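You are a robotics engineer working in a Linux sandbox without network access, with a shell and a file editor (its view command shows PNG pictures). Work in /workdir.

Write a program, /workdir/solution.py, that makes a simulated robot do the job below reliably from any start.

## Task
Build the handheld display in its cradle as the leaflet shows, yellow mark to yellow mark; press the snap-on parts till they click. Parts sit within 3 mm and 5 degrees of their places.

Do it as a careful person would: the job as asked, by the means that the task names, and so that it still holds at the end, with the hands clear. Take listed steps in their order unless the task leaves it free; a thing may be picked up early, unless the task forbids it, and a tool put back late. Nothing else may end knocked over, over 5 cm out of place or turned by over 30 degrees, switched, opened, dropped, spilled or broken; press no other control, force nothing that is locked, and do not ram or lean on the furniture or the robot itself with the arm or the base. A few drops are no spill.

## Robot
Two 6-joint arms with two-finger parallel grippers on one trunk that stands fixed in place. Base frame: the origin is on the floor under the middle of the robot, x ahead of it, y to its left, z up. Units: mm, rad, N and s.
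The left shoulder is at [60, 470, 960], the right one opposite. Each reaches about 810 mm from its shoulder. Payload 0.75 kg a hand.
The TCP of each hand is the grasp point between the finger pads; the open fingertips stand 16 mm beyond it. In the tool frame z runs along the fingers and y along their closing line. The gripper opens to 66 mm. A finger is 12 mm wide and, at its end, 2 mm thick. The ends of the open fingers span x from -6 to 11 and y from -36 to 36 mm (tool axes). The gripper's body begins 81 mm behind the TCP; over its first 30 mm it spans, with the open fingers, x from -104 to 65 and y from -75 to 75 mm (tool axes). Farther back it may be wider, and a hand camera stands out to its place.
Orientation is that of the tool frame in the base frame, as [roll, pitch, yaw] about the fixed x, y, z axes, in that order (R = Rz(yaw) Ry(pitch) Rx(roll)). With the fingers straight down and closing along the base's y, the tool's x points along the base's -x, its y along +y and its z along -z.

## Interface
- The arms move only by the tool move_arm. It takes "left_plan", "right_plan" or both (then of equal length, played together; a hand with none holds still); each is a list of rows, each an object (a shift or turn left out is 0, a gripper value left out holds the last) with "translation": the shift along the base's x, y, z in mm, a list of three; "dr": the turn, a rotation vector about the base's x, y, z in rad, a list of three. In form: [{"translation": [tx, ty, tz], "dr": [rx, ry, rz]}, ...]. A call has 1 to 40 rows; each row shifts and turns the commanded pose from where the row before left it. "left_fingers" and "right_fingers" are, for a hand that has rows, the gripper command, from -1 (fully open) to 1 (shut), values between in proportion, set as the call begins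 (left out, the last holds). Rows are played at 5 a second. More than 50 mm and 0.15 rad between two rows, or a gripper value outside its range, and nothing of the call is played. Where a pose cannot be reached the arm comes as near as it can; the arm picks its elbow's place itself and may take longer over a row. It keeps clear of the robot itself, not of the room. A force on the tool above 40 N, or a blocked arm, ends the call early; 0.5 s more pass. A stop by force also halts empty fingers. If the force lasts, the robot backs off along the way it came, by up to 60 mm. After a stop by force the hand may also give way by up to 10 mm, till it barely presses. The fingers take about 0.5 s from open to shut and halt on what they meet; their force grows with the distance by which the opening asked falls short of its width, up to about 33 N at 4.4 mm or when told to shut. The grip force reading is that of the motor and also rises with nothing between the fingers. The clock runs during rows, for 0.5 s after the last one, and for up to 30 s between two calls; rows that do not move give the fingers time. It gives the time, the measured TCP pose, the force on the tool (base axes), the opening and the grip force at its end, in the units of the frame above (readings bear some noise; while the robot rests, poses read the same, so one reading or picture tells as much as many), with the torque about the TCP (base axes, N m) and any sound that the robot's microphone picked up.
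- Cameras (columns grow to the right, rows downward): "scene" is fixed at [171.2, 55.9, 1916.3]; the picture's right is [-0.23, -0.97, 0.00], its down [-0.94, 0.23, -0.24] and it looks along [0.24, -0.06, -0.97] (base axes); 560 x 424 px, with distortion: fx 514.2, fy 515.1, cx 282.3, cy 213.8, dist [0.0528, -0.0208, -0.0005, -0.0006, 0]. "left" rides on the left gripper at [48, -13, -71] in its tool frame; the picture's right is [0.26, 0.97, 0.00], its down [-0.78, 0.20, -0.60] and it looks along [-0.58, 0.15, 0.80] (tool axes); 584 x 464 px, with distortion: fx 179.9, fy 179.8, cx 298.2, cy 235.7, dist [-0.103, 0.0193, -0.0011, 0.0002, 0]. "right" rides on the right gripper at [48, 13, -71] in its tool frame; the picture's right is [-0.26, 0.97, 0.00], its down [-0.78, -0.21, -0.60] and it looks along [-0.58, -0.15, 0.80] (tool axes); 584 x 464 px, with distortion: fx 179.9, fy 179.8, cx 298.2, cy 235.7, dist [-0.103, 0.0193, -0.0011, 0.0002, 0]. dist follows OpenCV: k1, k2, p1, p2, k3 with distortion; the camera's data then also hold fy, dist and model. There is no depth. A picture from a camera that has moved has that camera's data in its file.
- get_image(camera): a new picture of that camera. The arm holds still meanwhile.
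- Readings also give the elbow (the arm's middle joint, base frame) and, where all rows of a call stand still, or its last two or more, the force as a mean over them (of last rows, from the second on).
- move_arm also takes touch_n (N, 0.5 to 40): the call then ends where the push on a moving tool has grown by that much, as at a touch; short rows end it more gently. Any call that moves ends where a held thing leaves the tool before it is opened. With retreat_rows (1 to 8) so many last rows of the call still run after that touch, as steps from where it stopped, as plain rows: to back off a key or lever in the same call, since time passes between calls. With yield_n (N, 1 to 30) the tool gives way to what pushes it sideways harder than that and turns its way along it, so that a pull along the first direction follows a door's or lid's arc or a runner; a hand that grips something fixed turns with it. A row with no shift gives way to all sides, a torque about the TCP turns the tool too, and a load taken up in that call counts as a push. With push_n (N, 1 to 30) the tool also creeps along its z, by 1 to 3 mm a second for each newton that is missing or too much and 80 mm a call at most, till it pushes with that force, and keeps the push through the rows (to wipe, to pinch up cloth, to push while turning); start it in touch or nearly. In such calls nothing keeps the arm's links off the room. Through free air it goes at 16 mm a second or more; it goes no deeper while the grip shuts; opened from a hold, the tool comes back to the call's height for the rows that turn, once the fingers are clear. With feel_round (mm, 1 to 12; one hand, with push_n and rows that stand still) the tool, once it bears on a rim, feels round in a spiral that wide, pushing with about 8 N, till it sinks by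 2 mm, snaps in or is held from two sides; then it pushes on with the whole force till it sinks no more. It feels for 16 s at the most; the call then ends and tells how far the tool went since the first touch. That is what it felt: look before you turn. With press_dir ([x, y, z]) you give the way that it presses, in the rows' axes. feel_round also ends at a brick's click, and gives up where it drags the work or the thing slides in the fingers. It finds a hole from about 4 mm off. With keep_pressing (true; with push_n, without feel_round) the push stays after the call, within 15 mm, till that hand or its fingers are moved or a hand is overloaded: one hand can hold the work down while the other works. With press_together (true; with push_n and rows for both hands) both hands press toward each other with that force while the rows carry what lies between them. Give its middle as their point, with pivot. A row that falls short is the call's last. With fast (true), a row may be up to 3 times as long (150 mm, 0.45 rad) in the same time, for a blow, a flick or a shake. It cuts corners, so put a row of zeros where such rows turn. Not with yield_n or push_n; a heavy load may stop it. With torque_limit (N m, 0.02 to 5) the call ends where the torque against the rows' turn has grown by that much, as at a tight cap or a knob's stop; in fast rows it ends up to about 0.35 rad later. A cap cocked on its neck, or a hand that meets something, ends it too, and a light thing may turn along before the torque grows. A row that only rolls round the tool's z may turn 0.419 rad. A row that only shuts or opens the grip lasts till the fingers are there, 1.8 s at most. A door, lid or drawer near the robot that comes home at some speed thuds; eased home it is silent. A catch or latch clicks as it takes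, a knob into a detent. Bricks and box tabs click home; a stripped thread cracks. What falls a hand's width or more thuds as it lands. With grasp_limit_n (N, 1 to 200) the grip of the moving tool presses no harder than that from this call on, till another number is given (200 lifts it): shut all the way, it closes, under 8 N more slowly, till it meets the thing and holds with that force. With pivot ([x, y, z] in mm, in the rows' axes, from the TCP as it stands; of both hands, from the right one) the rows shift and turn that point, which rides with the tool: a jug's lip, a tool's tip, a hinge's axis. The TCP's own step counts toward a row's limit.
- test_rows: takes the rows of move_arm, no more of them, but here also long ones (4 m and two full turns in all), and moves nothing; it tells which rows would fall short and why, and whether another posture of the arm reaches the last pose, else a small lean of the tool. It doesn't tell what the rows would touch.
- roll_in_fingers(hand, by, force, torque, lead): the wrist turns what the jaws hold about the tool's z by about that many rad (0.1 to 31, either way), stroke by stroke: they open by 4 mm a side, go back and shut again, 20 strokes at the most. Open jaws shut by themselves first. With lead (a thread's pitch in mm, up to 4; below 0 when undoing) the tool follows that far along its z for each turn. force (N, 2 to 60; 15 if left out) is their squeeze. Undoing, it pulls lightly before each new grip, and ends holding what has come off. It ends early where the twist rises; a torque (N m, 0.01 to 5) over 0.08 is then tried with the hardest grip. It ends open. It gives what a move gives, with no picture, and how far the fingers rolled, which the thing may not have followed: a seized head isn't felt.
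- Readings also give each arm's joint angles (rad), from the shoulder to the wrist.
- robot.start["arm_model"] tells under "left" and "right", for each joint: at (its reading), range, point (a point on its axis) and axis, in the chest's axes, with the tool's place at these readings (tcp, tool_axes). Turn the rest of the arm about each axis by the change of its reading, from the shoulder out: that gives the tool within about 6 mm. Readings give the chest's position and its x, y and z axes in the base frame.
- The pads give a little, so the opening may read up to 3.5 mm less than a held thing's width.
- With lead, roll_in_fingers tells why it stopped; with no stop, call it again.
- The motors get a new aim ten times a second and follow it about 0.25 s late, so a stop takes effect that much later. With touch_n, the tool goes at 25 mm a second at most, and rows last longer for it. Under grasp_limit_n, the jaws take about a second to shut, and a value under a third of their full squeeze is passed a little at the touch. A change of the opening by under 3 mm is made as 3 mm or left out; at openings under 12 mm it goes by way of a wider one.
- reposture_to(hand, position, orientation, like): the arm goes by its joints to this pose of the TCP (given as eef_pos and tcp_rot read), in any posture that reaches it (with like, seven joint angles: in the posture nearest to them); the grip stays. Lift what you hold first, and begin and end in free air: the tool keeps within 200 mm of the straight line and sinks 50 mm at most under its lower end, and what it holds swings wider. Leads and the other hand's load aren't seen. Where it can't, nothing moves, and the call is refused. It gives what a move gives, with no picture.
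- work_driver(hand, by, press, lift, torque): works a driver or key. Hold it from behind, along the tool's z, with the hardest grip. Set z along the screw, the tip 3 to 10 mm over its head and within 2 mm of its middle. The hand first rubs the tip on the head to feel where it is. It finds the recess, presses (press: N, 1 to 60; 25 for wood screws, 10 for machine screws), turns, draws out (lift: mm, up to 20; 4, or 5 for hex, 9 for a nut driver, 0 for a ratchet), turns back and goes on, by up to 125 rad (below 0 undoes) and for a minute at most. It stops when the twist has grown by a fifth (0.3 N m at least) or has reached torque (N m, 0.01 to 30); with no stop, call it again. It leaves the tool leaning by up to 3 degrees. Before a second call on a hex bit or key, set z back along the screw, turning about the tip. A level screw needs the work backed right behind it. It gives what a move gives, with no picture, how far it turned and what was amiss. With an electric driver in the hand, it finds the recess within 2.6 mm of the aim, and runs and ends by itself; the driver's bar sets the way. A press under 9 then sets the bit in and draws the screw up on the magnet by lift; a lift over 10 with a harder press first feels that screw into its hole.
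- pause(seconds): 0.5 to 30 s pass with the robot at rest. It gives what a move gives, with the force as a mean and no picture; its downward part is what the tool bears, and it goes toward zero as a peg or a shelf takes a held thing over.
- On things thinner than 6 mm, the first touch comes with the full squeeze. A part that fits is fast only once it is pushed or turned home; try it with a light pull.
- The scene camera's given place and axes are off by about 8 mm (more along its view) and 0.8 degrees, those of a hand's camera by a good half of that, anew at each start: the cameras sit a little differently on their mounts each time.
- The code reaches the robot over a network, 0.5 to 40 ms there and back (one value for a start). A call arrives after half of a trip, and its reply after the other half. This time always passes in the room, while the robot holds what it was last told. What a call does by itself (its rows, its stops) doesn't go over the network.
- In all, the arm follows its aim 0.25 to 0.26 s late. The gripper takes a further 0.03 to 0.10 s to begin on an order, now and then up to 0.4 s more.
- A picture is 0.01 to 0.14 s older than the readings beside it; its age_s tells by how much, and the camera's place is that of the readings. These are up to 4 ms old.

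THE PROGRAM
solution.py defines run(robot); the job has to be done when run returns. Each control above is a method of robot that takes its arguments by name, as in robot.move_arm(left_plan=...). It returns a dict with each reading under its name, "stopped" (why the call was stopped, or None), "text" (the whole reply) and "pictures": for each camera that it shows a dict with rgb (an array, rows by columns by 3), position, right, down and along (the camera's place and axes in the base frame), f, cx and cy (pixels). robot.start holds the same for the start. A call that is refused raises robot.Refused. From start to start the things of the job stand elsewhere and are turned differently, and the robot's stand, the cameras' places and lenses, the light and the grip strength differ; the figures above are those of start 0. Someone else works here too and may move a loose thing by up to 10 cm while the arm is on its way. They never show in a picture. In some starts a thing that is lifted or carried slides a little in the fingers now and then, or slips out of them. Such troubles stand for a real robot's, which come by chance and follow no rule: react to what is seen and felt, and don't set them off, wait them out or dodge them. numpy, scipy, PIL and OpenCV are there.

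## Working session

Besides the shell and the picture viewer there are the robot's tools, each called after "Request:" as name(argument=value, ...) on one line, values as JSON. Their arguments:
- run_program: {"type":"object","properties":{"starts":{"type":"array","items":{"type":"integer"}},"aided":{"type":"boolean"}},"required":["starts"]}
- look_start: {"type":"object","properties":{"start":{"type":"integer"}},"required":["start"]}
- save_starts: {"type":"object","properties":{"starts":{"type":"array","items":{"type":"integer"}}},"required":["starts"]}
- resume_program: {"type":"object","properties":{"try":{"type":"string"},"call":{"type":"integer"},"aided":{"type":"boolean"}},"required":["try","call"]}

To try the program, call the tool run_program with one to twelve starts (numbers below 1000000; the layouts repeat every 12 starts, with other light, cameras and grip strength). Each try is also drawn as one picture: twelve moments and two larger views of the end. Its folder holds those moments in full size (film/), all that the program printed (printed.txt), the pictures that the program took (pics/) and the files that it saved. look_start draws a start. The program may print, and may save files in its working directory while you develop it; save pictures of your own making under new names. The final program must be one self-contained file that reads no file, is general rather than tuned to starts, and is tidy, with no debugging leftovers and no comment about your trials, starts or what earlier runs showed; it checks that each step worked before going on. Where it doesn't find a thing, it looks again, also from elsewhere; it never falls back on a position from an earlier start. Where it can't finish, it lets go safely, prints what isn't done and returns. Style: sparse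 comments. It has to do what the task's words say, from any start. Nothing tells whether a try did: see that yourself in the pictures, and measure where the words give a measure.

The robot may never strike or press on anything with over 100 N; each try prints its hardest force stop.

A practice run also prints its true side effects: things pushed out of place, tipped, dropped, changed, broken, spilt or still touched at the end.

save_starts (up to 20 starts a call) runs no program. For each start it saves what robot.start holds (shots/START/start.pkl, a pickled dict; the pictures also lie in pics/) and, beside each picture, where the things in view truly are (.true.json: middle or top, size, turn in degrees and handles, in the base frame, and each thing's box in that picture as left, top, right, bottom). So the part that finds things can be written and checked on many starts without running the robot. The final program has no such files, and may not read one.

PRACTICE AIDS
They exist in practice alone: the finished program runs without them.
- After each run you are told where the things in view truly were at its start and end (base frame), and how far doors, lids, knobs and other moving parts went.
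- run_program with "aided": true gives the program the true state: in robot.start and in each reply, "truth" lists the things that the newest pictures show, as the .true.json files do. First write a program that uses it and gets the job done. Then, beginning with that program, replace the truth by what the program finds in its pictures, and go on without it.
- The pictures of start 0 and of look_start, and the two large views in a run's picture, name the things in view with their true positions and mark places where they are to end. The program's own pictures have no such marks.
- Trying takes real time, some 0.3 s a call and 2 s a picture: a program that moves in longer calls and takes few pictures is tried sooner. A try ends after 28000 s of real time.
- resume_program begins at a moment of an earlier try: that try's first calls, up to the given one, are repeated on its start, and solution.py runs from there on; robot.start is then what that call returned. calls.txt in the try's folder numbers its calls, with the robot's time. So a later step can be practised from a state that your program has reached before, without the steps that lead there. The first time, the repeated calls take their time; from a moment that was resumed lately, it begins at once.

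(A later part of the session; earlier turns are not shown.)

```bash
cd /workdir; for s in 116 117 118 119; do echo == $s; awk '$1>47' runs/026_start$s/say.txt | grep -v "nudge\|see .* OK\|gripped" | sed 's/array//g; s/  */ /g' | cut -c1-230; done
```

```text
== 116
64 see yellow cap NO 0.32 n15 s0 [ 0.8 0. -0.1 -0.8 8. -0. ]
80 LAID foot towards 79.8667625391015 [('w key cap', [401.0, -16.0, 746.0], 164.0, 88)]
86 sight [(0.44, ([399.6, -19.5, 743. ]), 'tipped yellow cap'), (0.36, ([399.7, -20. , 743. ]), 'yellow cap'), (0.35, ([399.7, -19.7, 743. ]), 'yellow cap'), (0.3, ([399.6, -19.4, 746. ]), 'tipped yellow cap')]
90 sight [(0.48, ([399.6, -19.3, 743. ]), 'tipped yellow cap'), (0.41, ([399.8, -19.9, 743. ]), 'yellow cap'), (0.41, ([399.8, -19.5, 743. ]), 'yellow cap'), (0.4, ([399.8, -19.3, 743. ]), 'yellow cap')]
90 FOUND tipped yellow cap [399.6 -19.3 743. ] 79.26234547145238 [('w key cap', [401.0, -16.0, 746.0], 164.0, 88)]
95 see tipped yellow cap NO 0.00 n0 s0 [0. 0. 0. 0. 0. 0.]
99 end -1 65.81494 116.90234 [325.7 50.9]
105 see tipped yellow cap NO 0.00 n0 s0 [0. 0. 0. 0. 0. 0.]
109 end 1 460.15723 487.74805 [269.7 47.9]
109 stand up right 36.0 180.0
136 STOOD [('w key cap', [395.0, -15.0, 746.0], -100.0, 0)]
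141 sight [(0.5, ([393.5, -19.4, 743. ]), 'yellow cap'), (0.49, ([393.5, -19.7, 743. ]), 'yellow cap'), (0.34, ([393.3, -19.3, 743. ]), 'tipped yellow cap'), (0.3, ([393.5, -19.7, 746. ]), 'yellow cap')]
145 sight [(0.5, ([393.6, -19.8, 743. ]), 'yellow cap'), (0.49, ([393.7, -20. , 743. ]), 'yellow cap'), (0.49, ([393.7, -19.9, 743. ]), 'yellow cap'), (0.32, ([393.6, -19.9, 746. ]), 'yellow cap')]
145 FOUND yellow cap [393.6 -19.8 743. ] -2.5385836533191772e-05 [('w key cap', [395.0, -15.0, 746.0], -100.0, 0)]
171 AWAY [('w key cap', [501.0, 23.0, 756.0], -119.0, 0)]
178 see knob NO 0.00 n4 s0 [ 0.3 -2.2 0.1 0.1 -0.1 0. ]
202 LAID foot towards 68.17076510309074 []
208 sight [(0.25, ([393. , -18.9, 743. ]), 'knob'), (0.19, ([391.6, -20.8, 743. ]), 'tipped knob'), (0.15, ([395. , -19.3, 746. ]), 'knob'), (0.13, ([399.7, -20.8, 743. ]), 'knob')]
212 sight [(0.26, ([392.5, -19.4, 743. ]), 'knob'), (0.2, ([391.7, -20.7, 743. ]), 'tipped knob'), (0.16, ([394.1, -19. , 746. ]), 'knob'), (0.11, ([437.9, 118.8, 746. ]), 'tipped knob')]
217 sight [(0.29, ([391. , -21.5, 743. ]), 'knob'), (0.24, ([391.6, -20.3, 743. ]), 'tipped knob'), (0.13, ([446.6, 122. , 746. ]), 'tipped knob'), (0.12, ([393.2, -23.4, 746. ]), 'knob')]
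222 sight [(0.24, ([392.9, -18.4, 743. ]), 'knob'), (0.22, ([391.8, -20.8, 743. ]), 'tipped knob'), (0.16, ([398. , -20.5, 743. ]), 'knob'), (0.13, ([395.2, -19.4, 746. ]), 'knob')]
227 sight [(0.19, ([396.1, -20.5, 743. ]), 'knob'), (0.18, ([392.3, -19.4, 743. ]), 'knob'), (0.1, ([392. , -20.5, 746. ]), 'knob'), (0.09, ([401.7, -21.2, 743. ]), 'tipped knob')]
232 sight [(0.15, ([ 604.8, -213. , 743. ]), 'knob'), (0.1, ([ 599.5, -268.8, 746. ]), 'tipped knob'), (0.08, ([ 600.3, -223.9, 746. ]), 'tipped knob'), (0.08, ([ 599.9, -269.1, 743. ]), 'tipped knob')]
237 sight [(0.1, ([ 601.1, -284.4, 746. ]), 'tipped knob'), (0.1, ([ 599.1, -376.9, 746. ]), 'tipped knob'), (0.09, ([ 600.6, -332.5, 746. ]), 'tipped knob'), (0.07, ([ 652.8, -331.7, 746. ]), 'tipped knob')]
242 sight [(0.15, ([ 603.2, -401.4, 746. ]), 'knob'), (0.0, ([ 484.7, -407.5, 746. ]), 'knob'), (0.0, ([ 471.2, -506.1, 746. ]), 'knob'), (0.0, ([ 512.4, -446.1, 746. ]), 'knob')]
247 sight [(0.14, ([ 639.8, -229.5, 746. ]), 'knob'), (0.11, ([ 605.9, -225.5, 743. ]), 'knob'), (0.07, ([ 608. , -231.5, 743. ]), 'tipped knob'), (0.01, ([ 543. , -185.1, 743. ]), 'knob')]
252 sight [(0.03, ([ 369. , -179.1, 746. ]), 'tipped knob'), (0.03, ([ 355.9, -216.2, 746. ]), 'tipped knob'), (0.02, ([ 503.9, -288.5, 743. ]), 'tipped knob'), (0.01, ([547.2, -79.4, 746. ]), 'tipped knob')]
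257 sight [(0.24, ([393.2, -20.2, 743. ]), 'knob'), (0.14, ([393.1, -20.1, 746. ]), 'knob'), (0.04, ([471.1, -66.8, 746. ]), 'knob'), (0.04, ([452.5, -33.9, 746. ]), 'knob')]
261 sight [(0.26, ([392.7, -18.4, 743. ]), 'knob'), (0.21, ([391.4, -20.7, 743. ]), 'tipped knob'), (0.16, ([394.5, -19.2, 746. ]), 'knob'), (0.15, ([398.6, -20.6, 743. ]), 'knob')]
266 sight [(0.02, ([ 452.5, -305.4, 746. ]), 'tipped knob'), (0.01, ([ 427. , -275.2, 746. ]), 'tipped knob'), (0.0, ([ 356.9, -272.8, 746. ]), 'knob'), (0.0, ([ 307.1, -289.6, 746. ]), 'tipped knob')]
271 sight [(0.29, ([391.1, -20.6, 743. ]), 'knob'), (0.19, ([548.4, 295.7, 746. ]), 'tipped knob'), (0.18, ([480.4, 169.1, 746. ]), 'tipped knob'), (0.17, ([395.7, -16.9, 746. ]), 'tipped knob')]
276 sight [(0.25, ([392.8, -18.2, 743. ]), 'knob'), (0.2, ([391.6, -20.9, 743. ]), 'tipped knob'), (0.15, ([394.5, -19.3, 746. ]), 'knob'), (0.09, ([439.9, 118.1, 746. ]), 'tipped knob')]
281 sight [(0.34, ([487.2, 195.1, 746. ]), 'tipped knob'), (0.29, ([528.2, 341.4, 746. ]), 'tipped knob'), (0.25, ([592.9, 231.1, 746. ]), 'tipped knob'), (0.17, ([486.5, 195.1, 743. ]), 'tipped knob')]
284 sight [(0.13, ([495.6, 84.6, 746. ]), 'knob'), (0.04, ([495.8, 37.7, 746. ]), 'tipped knob')]
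289 sight [(0.27, ([528.2, 345.1, 746. ]), 'tipped knob'), (0.26, ([519.2, 268.6, 746. ]), 'tipped knob'), (0.23, ([526.1, 334.4, 746. ]), 'tipped knob'), (0.15, ([454.3, 390.4, 743. ]), 'tipped knob')]
292 sight [(0.28, ([459. , 218.3, 746. ]), 'tipped knob'), (0.22, ([535.4, 209.8, 746. ]), 'tipped knob'), (0.22, ([453.2, 211.6, 746. ]), 'tipped knob'), (0.21, ([595.7, 267.4, 746. ]), 'tipped knob')]
297 sight [(0.19, ([457.3, 397.3, 746. ]), 'knob'), (0.19, ([486.5, 394.3, 746. ]), 'knob'), (0.18, ([473.7, 395.7, 746. ]), 'knob'), (0.14, ([438.6, 362.1, 743. ]), 'tipped knob')]
302 sight [(0.26, ([466.1, 211.3, 746. ]), 'tipped knob'), (0.25, ([482.4, 172. , 746. ]), 'tipped knob'), (0.23, ([627.7, 295.5, 746. ]), 'tipped knob'), (0.21, ([483.7, 214.7, 746. ]), 'tipped knob')]
306 sight [(0.36, ([478.2, 161.7, 746. ]), 'tipped knob'), (0.32, ([453.1, 209.1, 746. ]), 'tipped knob'), (0.2, ([478.5, 161. , 743. ]), 'tipped knob'), (0.12, ([486.5, 86. , 746. ]), 'knob')]
306 FOUND tipped knob [478.2 161.7 746. ] 171.51804265375313 [('wheel cap', [393.0, -18.0, 751.0], 158.0, 90)]
311 see tipped knob NO 0.00 n0 s0 [0. 0. 0. 0. 0. 0.]
315 see tipped knob NO 0.27 n48 s0 [ 3.7 0.1 -1.9 0.3 -0.2 -6.1]
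315 stand up left 36.0 180.0
320 see tipped knob NO 0.20 n66 s0 [ 3.2 -2.2 0.9 0. 0.1 45.2]
320 TROUBLE the knob is not where it was
339 see spacer NO 0.43 n31 s41 [ 0.7 0.4 3.7 -16.1 14.6 -0. ]
356 LAID foot towards 109.42773053955591 [('te spacer', [625.0, -225.0, 752.0], -90.0, 0), ('te spacer', [401.0, -12.0, 746.0], -162.0, 90), ('te spacer', [626.0, -329.0, 752.0], -90.0, 0), ('te spacer', [626.0, -381.0, 752.0], -9
362 sight [(0.69, ([399.3, -15.8, 743. ]), 'tipped spacer'), (0.67, ([399.4, -18.4, 756.8]), 'tipped spacer'), (0.37, ([399.3, -16.4, 746. ]), 'tipped spacer'), (0.34, ([399.4, -19.6, 756.8]), 'spacer')]
366 sight [(0.74, ([399.6, -15.8, 743. ]), 'tipped spacer'), (0.69, ([399.9, -17.9, 756.8]), 'tipped spacer'), (0.39, ([399.7, -16.2, 746. ]), 'tipped spacer'), (0.33, ([399.5, -18.8, 756.8]), 'spacer')]
366 FOUND tipped spacer [399.6 -15.8 743. ] 107.3503691294454 [('te spacer', [625.0, -225.0, 752.0], -90.0, 0), ('te spacer', [401.0, -12.0, 746.0], -162.0, 90), ('te spacer', [626.0, -329.0, 752.0], -90.0, 0), ('te spacer', [626.
366 stand up right 36.0 180.0
396 STOOD [('te spacer', [625.0, -225.0, 752.0], -90.0, 0), ('te spacer', [395.0, -15.0, 746.0], -103.0, 0), ('te spacer', [626.0, -329.0, 752.0], -90.0, 0), ('te spacer', [626.0, -381.0, 752.0], -90.0, 0)]
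401 sight [(0.66, ([394.2, -19.3, 743. ]), 'spacer'), (0.62, ([394.6, -21.4, 756.8]), 'spacer'), (0.37, ([394.2, -19.7, 746. ]), 'spacer'), (0.26, ([514.5, 69.3, 743. ]), 'tipped spacer')]
405 sight [(0.65, ([394.1, -18.9, 743. ]), 'spacer'), (0.62, ([394.4, -20.8, 756.8]), 'spacer'), (0.37, ([394.2, -19.5, 746. ]), 'spacer'), (0.25, ([514.9, 69.4, 743. ]), 'tipped spacer')]
405 FOUND spacer [394.1 -18.9 743. ] -9.959350311017764e-05 [('te spacer', [625.0, -225.0, 752.0], -90.0, 0), ('te spacer', [395.0, -15.0, 746.0], -103.0, 0), ('te spacer', [626.0, -329.0, 752.0], -90.0, 0), ('te spacer', [626.0, 
431 AWAY [('te spacer', [625.0, -225.0, 752.0], -90.0, 0), ('te spacer', [502.0, 26.0, 769.0], -130.0, 4), ('te spacer', [626.0, -329.0, 752.0], -90.0, 0), ('te spacer', [626.0, -381.0, 752.0], -90.0, 0)]
== 117
78 LAID foot towards 28.80339528358789 []
83 sight [(0.42, ([398.9, -20.7, 743. ]), 'green cap'), (0.3, ([398.1, -19.3, 743. ]), 'tipped green cap'), (0.26, ([398.7, -20. , 746. ]), 'tipped green cap'), (0.25, ([399. , -20.8, 746. ]), 'green cap')]
87 sight [(0.43, ([398.9, -21. , 743. ]), 'green cap'), (0.31, ([398. , -19.5, 743. ]), 'tipped green cap'), (0.27, ([398.6, -20.3, 746. ]), 'tipped green cap'), (0.26, ([398.9, -21. , 746. ]), 'green cap')]
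87 FOUND green cap [398.9 -21. 743. ] 0.000493389112951956 []
105 see green cap NO 0.17 n14 s0 [-1. 0.1 0.4 -3.5 -8.3 0. ]
124 AWAY []
150 LAID foot towards 33.7430502885037 []
155 sight [(0.23, ([392.3, -21. , 743. ]), 'knob'), (0.17, ([391.5, -19.2, 743. ]), 'tipped knob'), (0.11, ([389.9, -18.7, 746. ]), 'knob'), (0.06, ([ 423. , -171.8, 746. ]), 'tipped knob')]
159 sight [(0.21, ([390.6, -20.4, 743. ]), 'knob'), (0.11, ([390.8, -18. , 746. ]), 'knob'), (0.1, ([395.3, -19.2, 743. ]), 'tipped knob'), (0.03, ([ 424.4, -168.4, 746. ]), 'tipped knob')]
164 sight [(0.22, ([387.6, -21.5, 743. ]), 'knob'), (0.18, ([391.3, -17.5, 743. ]), 'knob'), (0.14, ([402.7, 190.6, 743. ]), 'tipped knob'), (0.14, ([389.1, -21.5, 746. ]), 'knob')]
169 sight [(0.25, ([392.5, -20.9, 743. ]), 'knob'), (0.16, ([391.7, -19.5, 743. ]), 'tipped knob'), (0.13, ([389.6, -21.5, 743. ]), 'tipped knob'), (0.11, ([390.3, -18.3, 746. ]), 'knob')]
174 sight [(0.24, ([389.9, -22.3, 743. ]), 'knob'), (0.18, ([ 646.1, -157.9, 743. ]), 'knob'), (0.13, ([389.2, -22. , 746. ]), 'knob'), (0.09, ([542.4, -74.1, 746. ]), 'knob')]
178 sight [(0.24, ([393.1, -21.2, 743. ]), 'knob'), (0.2, ([391.4, -19.2, 743. ]), 'tipped knob'), (0.17, ([390.1, -21.6, 743. ]), 'tipped knob'), (0.11, ([390.3, -18.3, 746. ]), 'knob')]
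183 sight [(0.1, ([ 611.9, -267.2, 746. ]), 'tipped knob'), (0.09, ([ 624.3, -222.1, 746. ]), 'tipped knob'), (0.09, ([ 625.1, -223.7, 743. ]), 'tipped knob'), (0.0, ([ 412.2, -384.7, 746. ]), 'tipped knob')]
188 sight [(0.13, ([ 604.6, -326.6, 743. ]), 'knob'), (0.07, ([ 600.2, -325.1, 746. ]), 'tipped knob'), (0.05, ([ 500.4, -297.2, 743. ]), 'tipped knob'), (0.03, ([ 503.3, -314.3, 743. ]), 'tipped knob')]
193 sight [(0.0, ([ 446.5, -499.2, 746. ]), 'knob')]
198 sight [(0.1, ([ 644.9, -175.1, 743. ]), 'knob'), (0.09, ([ 645.1, -180.9, 743. ]), 'tipped knob'), (0.03, ([ 562.4, -232.6, 743. ]), 'tipped knob'), (0.02, ([ 571.3, -298.7, 743. ]), 'tipped knob')]
203 sight [(0.18, ([ 649.6, -164.6, 743. ]), 'knob'), (0.02, ([552.2, -77.6, 746. ]), 'tipped knob'), (0.02, ([ 554.6, -191.8, 743. ]), 'tipped knob'), (0.01, ([ 482.3, -255.5, 746. ]), 'knob')]
208 sight [(0.21, ([393.1, -20.2, 743. ]), 'knob'), (0.14, ([389.4, -16. , 743. ]), 'tipped knob'), (0.14, ([393.1, -20.4, 746. ]), 'knob'), (0.13, ([386.6, -18.7, 743. ]), 'tipped knob')]
212 sight [(0.25, ([392.5, -21.3, 743. ]), 'knob'), (0.17, ([391.1, -21.1, 743. ]), 'tipped knob'), (0.16, ([388.7, -20.7, 743. ]), 'tipped knob'), (0.12, ([389.9, -18.6, 746. ]), 'knob')]
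217 sight [(0.05, ([ 392.7, -260.6, 746. ]), 'tipped knob'), (0.03, ([ 386.3, -251.8, 746. ]), 'tipped knob'), (0.02, ([ 392.6, -294.7, 746. ]), 'tipped knob')]
222 sight [(0.33, ([388.6, -20.4, 743. ]), 'knob'), (0.31, ([391.7, -17.8, 743. ]), 'knob'), (0.16, ([440.6, 174.6, 746. ]), 'tipped knob'), (0.14, ([417.5, 274.9, 746. ]), 'tipped knob')]
227 sight [(0.23, ([393.2, -21.1, 743. ]), 'knob'), (0.15, ([389.5, -21.5, 743. ]), 'tipped knob'), (0.14, ([393.8, -21.1, 746. ]), 'knob'), (0.12, ([394. , -19.8, 743. ]), 'tipped knob')]
232 sight [(0.23, ([451.8, 249. , 746. ]), 'tipped knob'), (0.12, ([400.9, 213.3, 743. ]), 'tipped knob'), (0.02, ([704.3, 195.2, 746. ]), 'tipped knob'), (0.01, ([709.7, 195.5, 743. ]), 'tipped knob')]
236 sight [(0.15, ([574. , 401.8, 743. ]), 'knob'), (0.04, ([493.7, 89.7, 746. ]), 'tipped knob')]
241 sight [(0.27, ([524.4, 323.1, 746. ]), 'knob'), (0.26, ([531.3, 369.8, 746. ]), 'tipped knob'), (0.26, ([537.9, 342. , 746. ]), 'tipped knob'), (0.26, ([521.8, 334.9, 746. ]), 'knob')]
244 sight [(0.23, ([488.8, 373.6, 746. ]), 'knob'), (0.22, ([453.2, 253.6, 746. ]), 'tipped knob'), (0.19, ([457.2, 226.9, 746. ]), 'tipped knob'), (0.12, ([413.6, 398.6, 746. ]), 'tipped knob')]
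249 sight [(0.19, ([359.2, 434.2, 743. ]), 'knob'), (0.19, ([565.2, 394.2, 746. ]), 'tipped knob'), (0.18, ([363.9, 434.9, 743. ]), 'knob'), (0.05, ([503.4, 615.8, 746. ]), 'knob')]
254 sight [(0.3, ([588. , 407.4, 746. ]), 'knob'), (0.15, ([608.5, 342.6, 743. ]), 'tipped knob'), (0.06, ([737.3, 247.8, 746. ]), 'tipped knob'), (0.04, ([738.6, 245.6, 743. ]), 'tipped knob')]
258 sight [(0.15, ([505.8, 292.1, 746. ]), 'tipped knob'), (0.11, ([456.8, 459.7, 743. ]), 'tipped knob'), (0.11, ([468.7, 462. , 743. ]), 'tipped knob'), (0.04, ([707.8, 311.4, 746. ]), 'tipped knob')]
259 TROUBLE a pose is out of reach
275 see spacer NO 0.33 n32 s0 [ 0.8 0.4 4.7 -16.9 32. 0.2]
292 LAID foot towards 64.82049386180498 [('te spacer', [396.0, -49.0, 746.0], 153.0, 90), ('te spacer', [645.0, -226.0, 752.0], -105.0, 0), ('te spacer', [632.0, -277.0, 752.0], -105.0, 0), ('te spacer', [618.0, -327.0, 752.0], -1
297 sight [(0.69, ([400.9, -51.7, 743. ]), 'tipped spacer'), (0.68, ([401.3, -54.1, 756.8]), 'tipped spacer'), (0.38, ([401. , -52.3, 746. ]), 'tipped spacer'), (0.35, ([401.1, -52.7, 743. ]), 'spacer')]
301 sight [(0.71, ([400.9, -51.9, 743. ]), 'tipped spacer'), (0.66, ([401.2, -54.2, 756.8]), 'tipped spacer'), (0.37, ([401. , -52.4, 746. ]), 'tipped spacer'), (0.36, ([401.3, -55.1, 756.8]), 'spacer')]
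301 FOUND tipped spacer [400.9 -51.9 743. ] 62.25464174351538 [('te spacer', [396.0, -49.0, 746.0], 153.0, 90), ('te spacer', [645.0, -226.0, 752.0], -105.0, 0), ('te spacer', [632.0, -277.0, 752.0], -105.0, 0), ('te spacer', [618
301 stand up right 36.0 180.0
331 TROUBLE a pose is out of reach
== 118
65 see yellow cap NO 0.29 n15 s0 [ 0.1 -0. -0.5 0. 1.7 -0. ]
75 LAID foot towards 19.05011815212214 [('w key cap', [392.0, -16.0, 746.0], 136.0, 95)]
80 sight [(0.58, ([388.4, -19.5, 743. ]), 'tipped yellow cap'), (0.49, ([388.3, -20.4, 743. ]), 'yellow cap'), (0.48, ([388.4, -20. , 743. ]), 'yellow cap'), (0.47, ([388.2, -20.2, 743. ]), 'yellow cap')]
84 sight [(0.6, ([388.2, -19.5, 743. ]), 'tipped yellow cap'), (0.49, ([388.3, -20.1, 743. ]), 'yellow cap'), (0.48, ([388.4, -20.1, 743. ]), 'yellow cap'), (0.47, ([388.1, -20.1, 743. ]), 'yellow cap')]
84 FOUND tipped yellow cap [388.2 -19.5 743. ] 19.538366512776104 [('w key cap', [392.0, -16.0, 746.0], 136.0, 95)]
90 see tipped yellow cap NO 0.00 n0 s0 [0. 0. 0. 0. 0. 0.]
94 end 1 316.21875 333.11377 [329.8 42.8]
102 see tipped yellow cap NO 0.00 n0 s0 [0. 0. 0. 0. 0. 0.]
106 end 1 299.72363 301.5703 [261.7 46.5]
106 stand up right 36.0 180.0
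134 STOOD [('w key cap', [396.0, -15.0, 746.0], -100.0, 0)]
139 sight [(0.6, ([392.8, -19.3, 743. ]), 'yellow cap'), (0.6, ([392.7, -18.8, 743. ]), 'yellow cap'), (0.6, ([392.7, -19.3, 743. ]), 'yellow cap'), (0.41, ([392.7, -19. , 746. ]), 'yellow cap')]
143 sight [(0.6, ([392.7, -18.9, 743. ]), 'yellow cap'), (0.6, ([392.6, -18.5, 743. ]), 'yellow cap'), (0.6, ([392.7, -18.8, 743. ]), 'yellow cap'), (0.42, ([392. , -18.3, 743. ]), 'tipped yellow cap')]
143 FOUND yellow cap [392.7 -18.9 743. ] 8.323853583311195e-05 [('w key cap', [396.0, -15.0, 746.0], -100.0, 0)]
170 AWAY [('w key cap', [501.0, -46.0, 756.0], -121.0, 0)]
177 see knob NO 0.33 n34 s0 [-0.1 -0.7 0.1 -0.2 -0.2 0. ]
199 LAID foot towards 63.357288006077226 []
205 sight [(0.24, ([394.9, -23.6, 743. ]), 'tipped knob'), (0.21, ([396.1, -21.2, 743. ]), 'knob'), (0.16, ([397.6, -21.9, 746. ]), 'knob'), (0.04, ([536.4, -75.1, 746. ]), 'knob')]
209 sight [(0.24, ([394.6, -23.2, 743. ]), 'tipped knob'), (0.22, ([395.6, -22.3, 743. ]), 'knob'), (0.12, ([398. , -22.1, 746. ]), 'knob'), (0.03, ([510. , -64.5, 746. ]), 'tipped knob')]
214 sight [(0.29, ([392.5, -26.2, 743. ]), 'knob'), (0.27, ([394.5, -22.6, 743. ]), 'tipped knob'), (0.22, ([394.9, -21.2, 743. ]), 'knob'), (0.15, ([394. , -25.1, 746. ]), 'knob')]
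219 sight [(0.25, ([396.1, -21.7, 743. ]), 'knob'), (0.23, ([394.9, -24. , 743. ]), 'tipped knob'), (0.16, ([397.7, -22.4, 746. ]), 'knob'), (0.04, ([536.3, -74.8, 746. ]), 'knob')]
224 sight [(0.21, ([395.5, -23.3, 743. ]), 'knob'), (0.12, ([533.9, -75.5, 746. ]), 'knob'), (0.12, ([395., -24., 746.]), 'knob'), (0.12, ([404.5, -25.2, 743. ]), 'tipped knob')]
228 sight [(0.26, ([394.8, -23.5, 743. ]), 'tipped knob'), (0.23, ([395.9, -21.7, 743. ]), 'knob'), (0.17, ([397.9, -22.1, 746. ]), 'knob'), (0.06, ([536.4, -64. , 746. ]), 'knob')]
233 sight [(0.15, ([ 595.7, -273. , 746. ]), 'tipped knob'), (0.14, ([ 598.1, -225.1, 746. ]), 'tipped knob'), (0.02, ([ 479.6, -271.8, 746. ]), 'tipped knob')]
238 sight [(0.06, ([ 429.3, -240.7, 746. ]), 'tipped knob'), (0.02, ([ 477.3, -284. , 746. ]), 'tipped knob')]
243 sight [(0.19, ([ 595.4, -403.9, 746. ]), 'knob'), (0.0, ([ 429.3, -410.9, 746. ]), 'tipped knob')]
248 sight [(0.02, ([ 738.9, -229. , 746. ]), 'tipped knob'), (0.01, ([ 563.5, -253.3, 743. ]), 'tipped knob'), (0.01, ([ 559. , -269.6, 743. ]), 'tipped knob'), (0.01, ([ 554.9, -286.9, 743. ]), 'tipped knob')]
253 sight [(0.03, ([545. , -79.8, 746. ]), 'tipped knob'), (0.03, ([545.2, -80. , 743. ]), 'tipped knob'), (0.01, ([ 763. , -165.7, 746. ]), 'knob')]
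258 sight [(0.2, ([395.2, -22.4, 743. ]), 'knob'), (0.2, ([394.9, -22.2, 743. ]), 'knob'), (0.12, ([395.3, -22.7, 746. ]), 'knob'), (0.08, ([448.6, -47.3, 746. ]), 'knob')]
262 sight [(0.26, ([394.8, -23.6, 743. ]), 'tipped knob'), (0.21, ([396.1, -22.1, 743. ]), 'knob'), (0.14, ([398. , -22.3, 746. ]), 'knob'), (0.05, ([536.2, -74.9, 746. ]), 'knob')]
267 sight []
272 sight [(0.37, ([396.6, -20. , 743. ]), 'tipped knob'), (0.3, ([393.3, -23.5, 743. ]), 'knob'), (0.27, ([454.2, 189.3, 746. ]), 'tipped knob'), (0.27, ([395.8, -20.5, 743. ]), 'knob')]
277 sight [(0.23, ([394.6, -23.6, 743. ]), 'tipped knob'), (0.23, ([394.4, -22.7, 743. ]), 'knob'), (0.13, ([397.7, -22.1, 746. ]), 'knob'), (0.09, ([468.1, 38.5, 746. ]), 'knob')]
282 sight [(0.21, ([579.4, 262.3, 746. ]), 'tipped knob'), (0.21, ([466.4, 245.2, 746. ]), 'tipped knob'), (0.17, ([529.1, 404.7, 743. ]), 'tipped knob'), (0.12, ([454.5, 200.3, 743. ]), 'tipped knob')]
286 sight [(0.46, ([584.1, 295.5, 746. ]), 'tipped knob'), (0.41, ([581.6, 285.1, 746. ]), 'tipped knob')]
286 FOUND tipped knob [584.1 295.5 746. ] -13.215441634419605 [('wheel cap', [398.0, -21.0, 751.0], 155.0, 90)]
291 see tipped knob NO 0.00 n0 s0 [0. 0. 0. 0. 0. 0.]
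295 see tipped knob NO 0.22 n131 s0 [ 0.9 -1.4 -1.3 0.1 -0.6 -15.7]
295 stand up left 29.999999999999996 180.0
300 see tipped knob NO 0.34 n124 s0 [ -3.3 0.2 1.9 -0.4 1.5 -96.1]
300 TROUBLE the knob is not where it was
332 LAID foot towards 4.489928532823131 [('te spacer', [627.0, -227.0, 752.0], -92.0, 0), ('te spacer', [371.0, -28.0, 746.0], -88.0, 90), ('te spacer', [621.0, -383.0, 752.0], -92.0, 0)]
337 sight [(0.71, ([368.8, -30.8, 743. ]), 'tipped spacer'), (0.67, ([370.5, -31.8, 756.8]), 'tipped spacer'), (0.43, ([368.9, -31. , 746. ]), 'tipped spacer'), (0.33, ([372. , -32.8, 756.8]), 'spacer')]
342 sight [(0.67, ([368.3, -31.3, 743. ]), 'tipped spacer'), (0.65, ([368.8, -32.9, 756.8]), 'tipped spacer'), (0.42, ([368.4, -31.5, 746. ]), 'tipped spacer'), (0.38, ([533.1, 50.5, 746. ]), 'tipped spacer')]
342 FOUND tipped spacer [368.3 -31.3 743. ] 1.9292330051616406 [('te spacer', [371.0, -28.0, 746.0], -88.0, 90), ('te spacer', [621.0, -383.0, 752.0], -92.0, 0)]
342 stand up right 36.0 180.0
367 STOOD [('te spacer', [365.0, 6.0, 746.0], 175.0, 90), ('te spacer', [621.0, -383.0, 752.0], -92.0, 0)]
372 sight [(0.71, ([363.4, 2.5, 743. ]), 'tipped spacer'), (0.67, ([366. , -0.8, 756.8]), 'tipped spacer'), (0.41, ([363.9, 2. , 746. ]), 'tipped spacer'), (0.29, ([512.9, 69.9, 743. ]), 'tipped spacer')]
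377 sight [(0.74, ([361.7, 4. , 743. ]), 'tipped spacer'), (0.69, ([362.1, 5.4, 756.8]), 'tipped spacer'), (0.41, ([361.8, 4.5, 746. ]), 'tipped spacer'), (0.37, ([362.1, 4.5, 743. ]), 'spacer')]
377 FOUND tipped spacer [361.7 4. 743. ] 84.2938078064063 [('te spacer', [365.0, 6.0, 746.0], 175.0, 90), ('te spacer', [621.0, -383.0, 752.0], -92.0, 0)]
377 stand up right 36.0 180.0
402 STOOD []
407 sight [(0.57, ([383.2, -12.4, 743. ]), 'spacer'), (0.52, ([384.4, -14.6, 756.8]), 'spacer'), (0.39, ([383.7, -13. , 746. ]), 'spacer'), (0.32, ([382.3, -10.8, 743. ]), 'tipped spacer')]
411 sight [(0.54, ([383. , -11.9, 743. ]), 'spacer'), (0.47, ([383.6, -13.4, 756.8]), 'spacer'), (0.41, ([383.3, -12.6, 746. ]), 'spacer'), (0.29, ([513.3, 69.9, 743. ]), 'tipped spacer')]
411 FOUND spacer [383. -11.9 743. ] 0.00035741397865522994 []
421 TROUBLE the fingers do not get down beside the spacer
== 119
99 LAID foot towards 39.58053464816014 [('d key cap', [395.0, -16.0, 746.0], 155.0, 95)]
104 sight [(0.59, ([388.4, -20.3, 743. ]), 'tipped red cap'), (0.48, ([388.5, -20.9, 743. ]), 'red cap'), (0.48, ([388.5, -20.8, 743. ]), 'red cap'), (0.48, ([388.5, -20.6, 743. ]), 'red cap')]
108 sight [(0.59, ([388.2, -20.6, 743. ]), 'tipped red cap'), (0.5, ([388.6, -21.2, 743. ]), 'red cap'), (0.49, ([388.4, -21.3, 743. ]), 'red cap'), (0.49, ([388.3, -21.1, 743. ]), 'red cap')]
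108 FOUND tipped red cap [388.2 -20.6 743. ] 39.039433793335654 [('d key cap', [395.0, -16.0, 746.0], 155.0, 95)]
113 see tipped red cap NO 0.00 n0 s0 [0. 0. 0. 0. 0. 0.]
117 end 1 226.3711 244.78369 [270. 29.4]
117 stand up right 36.0 180.0
154 STOOD [('d key cap', [395.0, -15.0, 746.0], -128.0, 0)]
159 sight [(0.6, ([389. , -18.6, 743. ]), 'red cap'), (0.59, ([389. , -18.8, 743. ]), 'red cap'), (0.58, ([389. , -18.6, 743. ]), 'red cap'), (0.58, ([389.1, -19. , 743. ]), 'red cap')]
163 sight [(0.6, ([389. , -18.4, 743. ]), 'red cap'), (0.6, ([389. , -18.6, 743. ]), 'red cap'), (0.59, ([389. , -18.7, 743. ]), 'red cap'), (0.59, ([389.1, -18.4, 743. ]), 'red cap')]
163 FOUND red cap [389. -18.4 743. ] 0.0013978706449185394 [('d key cap', [395.0, -15.0, 746.0], -128.0, 0)]
195 AWAY [('d key cap', [505.0, -20.0, 756.0], -148.0, 0)]
202 see knob NO 0.00 n0 s0 [0. 0. 0. 0. 0. 0.]
227 LAID foot towards 66.68333441931705 []
233 sight [(0.29, ([378.9, -18.2, 743. ]), 'knob'), (0.26, ([377.4, -20.2, 743. ]), 'tipped knob'), (0.16, ([380.1, -18.7, 746. ]), 'knob'), (0.15, ([384.1, -19.5, 743. ]), 'knob')]
237 sight [(0.3, ([378.3, -17.2, 743. ]), 'knob'), (0.3, ([377. , -19.5, 743. ]), 'tipped knob'), (0.17, ([379.7, -17.9, 746. ]), 'knob'), (0.03, ([481.8, -24.8, 746. ]), 'tipped knob')]
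237 FOUND knob [378.3 -17.2 743. ] -0.0001501217312294544 []
240 see knob NO 0.36 n136 s0 [ 0.7 -0.1 -2.1 -1.4 0.4 -0. ]
240 TROUBLE the knob is not where it was
257 see spacer NO 0.27 n28 s0 [ -0. 0.1 1. -11.6 22.1 0. ]
265 LAID foot towards 87.06935783131692 [('te spacer', [606.0, -249.0, 752.0], -89.0, 0), ('te spacer', [607.0, -301.0, 752.0], -89.0, 0), ('te spacer', [608.0, -353.0, 752.0], -89.0, 0), ('te spacer', [392.0, 14.0, 746.0], -172.0
271 sight [(0.71, ([385.2, 11.1, 743. ]), 'tipped spacer'), (0.66, ([386. , 13.8, 756.8]), 'tipped spacer'), (0.39, ([385.4, 11.9, 746. ]), 'tipped spacer'), (0.37, ([386.6, 15.1, 756.8]), 'spacer')]
275 sight [(0.73, ([385.1, 10.9, 743. ]), 'tipped spacer'), (0.67, ([385.6, 12.5, 756.8]), 'tipped spacer'), (0.41, ([385.2, 11.4, 746. ]), 'tipped spacer'), (0.36, ([386.3, 13.4, 756.8]), 'spacer')]
275 FOUND tipped spacer [385.1 10.9 743. ] 98.47924979269547 [('te spacer', [606.0, -249.0, 752.0], -89.0, 0), ('te spacer', [607.0, -301.0, 752.0], -89.0, 0), ('te spacer', [608.0, -353.0, 752.0], -89.0, 0), ('te spacer', [392.0,
275 stand up left 36.0 0.0
303 STOOD [('te spacer', [606.0, -249.0, 752.0], -89.0, 0), ('te spacer', [607.0, -301.0, 752.0], -89.0, 0), ('te spacer', [608.0, -353.0, 752.0], -89.0, 0), ('te spacer', [394.0, 25.0, 746.0], 14.0, 180)]
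308 sight [(0.67, ([387.9, 22.2, 743. ]), 'spacer'), (0.59, ([388.7, 24. , 756.8]), 'spacer'), (0.36, ([388.3, 23. , 746. ]), 'spacer'), (0.35, ([387.5, 21.2, 743. ]), 'tipped spacer')]
312 sight [(0.68, ([387.5, 22.2, 743. ]), 'spacer'), (0.58, ([388.1, 24. , 756.8]), 'spacer'), (0.36, ([387.8, 23.1, 746. ]), 'spacer'), (0.3, ([520.5, 49.5, 756.8]), 'tipped spacer')]
312 FOUND spacer [387.5 22.2 743. ] -0.00023399691433789518 [('te spacer', [606.0, -249.0, 752.0], -89.0, 0), ('te spacer', [607.0, -301.0, 752.0], -89.0, 0), ('te spacer', [608.0, -353.0, 752.0], -89.0, 0), ('te spacer', [394.0, 
339 AWAY [('te spacer', [607.0, -301.0, 752.0], -89.0, 0), ('te spacer', [608.0, -353.0, 752.0], -89.0, 0), ('te spacer', [494.0, -14.0, 756.0], 68.0, 90)]
```

```bash
cd /workdir && ls && wc -l src/*.py && cat mk.sh && cat devjob.py
```

```text
armfit.py
calib8.py
cmp.py
devjob.py
devlog.py
devtools.py
edit.py
exp1.py
exp10.py
exp11.py
exp12.py
exp2.py
exp3.py
exp4.py
exp5.py
exp6.py
exp7.py
exp8.py
exp9.py
fing1.py
fing2.py
fing3.py
kin.py
lib.py
m_cover.py
m_rest.py
m_shell.py
mdl.py
mk.sh
ov.py
pics
plot3.py
plot5.py
r1.py
r2.py
r3.py
r4.py
r5.py
replay.py
runs
shots
show.py
solution.py
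src
start0
t1.py
t10.py
t11.py
t12.py
t13.py
t14.py
t15.py
t16.py
t17.py
t18.py
t19.py
t2.py
t20.py
t21.py
t22.py
t23.py
t24.py
t25.py
t3.py
t4.py
t5.py
t6.py
t7.py
t8.py
t9.py
tmp
   93 src/a_head.py
   97 src/b_solids.py
  129 src/c_parts.py
  286 src/d_vision.py
   37 src/e_belief.py
  269 src/f_arm.py
  119 src/g_scene.py
  562 src/h_job.py
 1592 total
#!/bin/bash
# mk.sh LAST [checkpoint] [extra.py]
cd /workdir
{ for f in src/*.py; do cat $f; echo; echo; done; cat devjob.py; echo "LAST=$1; RESUME='${2:+/workdir/runs/$2}'"; [ -n "$3" ] && cat $3; } > solution.py
python3 -B -c "import solution"
import pickle as _pk, os as _os, time as _tm
np.set_printoptions(precision=1,suppress=True,linewidth=200)
class Log:
    def __init__(s,robot,n=0):
        s.r=robot; s.start=robot.start; s.Refused=robot.Refused; s.f=open('log.pkl','wb'); s.n=n; s.tag=''
        s.put('start',{},robot.start)
    def put(s,name,k,r):
        s.last=r
        _pk.dump((s.n,name,s.tag,k,r),s.f); s.f.flush(); s.n+=1
    def __getattr__(s,name):
        def call(**k):
            r=getattr(s.r,name)(**k); s.put(name,k,r)
            t=r.get('text','')
            for key in ('sound','Sound','hear','click'):
                if key in t: say('   TEXT',[l for l in t.split('\n') if key in l][:2]);break
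            return r
        return call
ALLENDS=False;LOG=None;_F=None;_V=None
def say(*a):
    global _F
    if _F is None: _F=open('say.txt','w')
    print(LOG.n-1 if LOG else '',*a,file=_F,flush=True)
def _ids():
    d={id(v):('g',k) for k,v in globals().items() if isinstance(v,type) and v.__module__==Job.__module__}
    d.update({id(v):('s',k) for k,v in SHAPES.items()});d[id(LOG)]=('r',0)
    d.update({id(v[1]):('w',k) for k,v in WAITING.items() if v[1]})
    return d
def save(job,name):
    ids=_ids()
    class P(_pk.Pickler):
        def persistent_id(s,o): return ('t',STEPS.index(o)) if isinstance(o,Step) else ('n',0) if isinstance(o,(Fit,View)) else ids.get(id(o))
    with open('cp_%s.pkl'%name,'wb') as f:
        _pk.dump(LOG.n-1,f);P(f).dump(job)
    say('CHECKPOINT',name)
def restore(path):
    class U(_pk.Unpickler):
        def persistent_load(s,p): return {'t':STEPS.__getitem__,'g':lambda k:globals()[k],'s':SHAPES.get,'r':lambda k:LOG,'w':lambda k:WAITING[k][1],'n':lambda k:None}[p[0]](p[1])
    with open(path,'rb') as f:
        n=_pk.load(f);job=U(f).load()
    if LOG: LOG.n=n+1
    return job
_measure=Scene.measure
def _m(self,arm,view,thing,*a,**k):
    global _V
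    thing.surprise=0;T0=thing.pose();t=_tm.time()
    ok=_measure(self,arm,view,thing,*a,**k);f=thing.fit
    say('     see',thing.kind,'OK' if ok else 'NO','%.2f n%d s%.0f'%(f.score,f.count,thing.surprise),untwist(inv(T0)@f.frame)*[1,1,1,1e3,1e3,1e3])
    if _V is None: _V=open('fits.pkl','wb')
    if f.count>=5: _pk.dump((LOG.n-1,arm.side,thing.kind,ok,f.edges.uv+f.edges.normal*0,f.agree,view.T,f.frame,arm.hand(),arm.opening,[(t.kind,t.pose()) for t in self.things]),_V);_V.flush()
    return ok
Scene.measure=_m
def run(robot):
    global LOG
    LOG=robot=Log(robot)
    if 'arm_model' in robot.start and not RESUME:
        job=Job(robot);job.prepare();first=0
    else:
        job=restore(RESUME);first=int(RESUME.split('_')[-1][:-4].strip('p'))
    main(job,first)
def truth(*word):
    return [(t['name'][-9:],t['centre'],t.get('yaw'),t.get('tilt')) for t in LOG.last.get('truth',[]) if any(w in t['name'] for w in word)]
def main(job,first):
    for k in range(first,LAST):
        save(job,k);job.install(STEPS[k])
    save(job,LAST)
    for arm in job.arms: job.park(arm)
```

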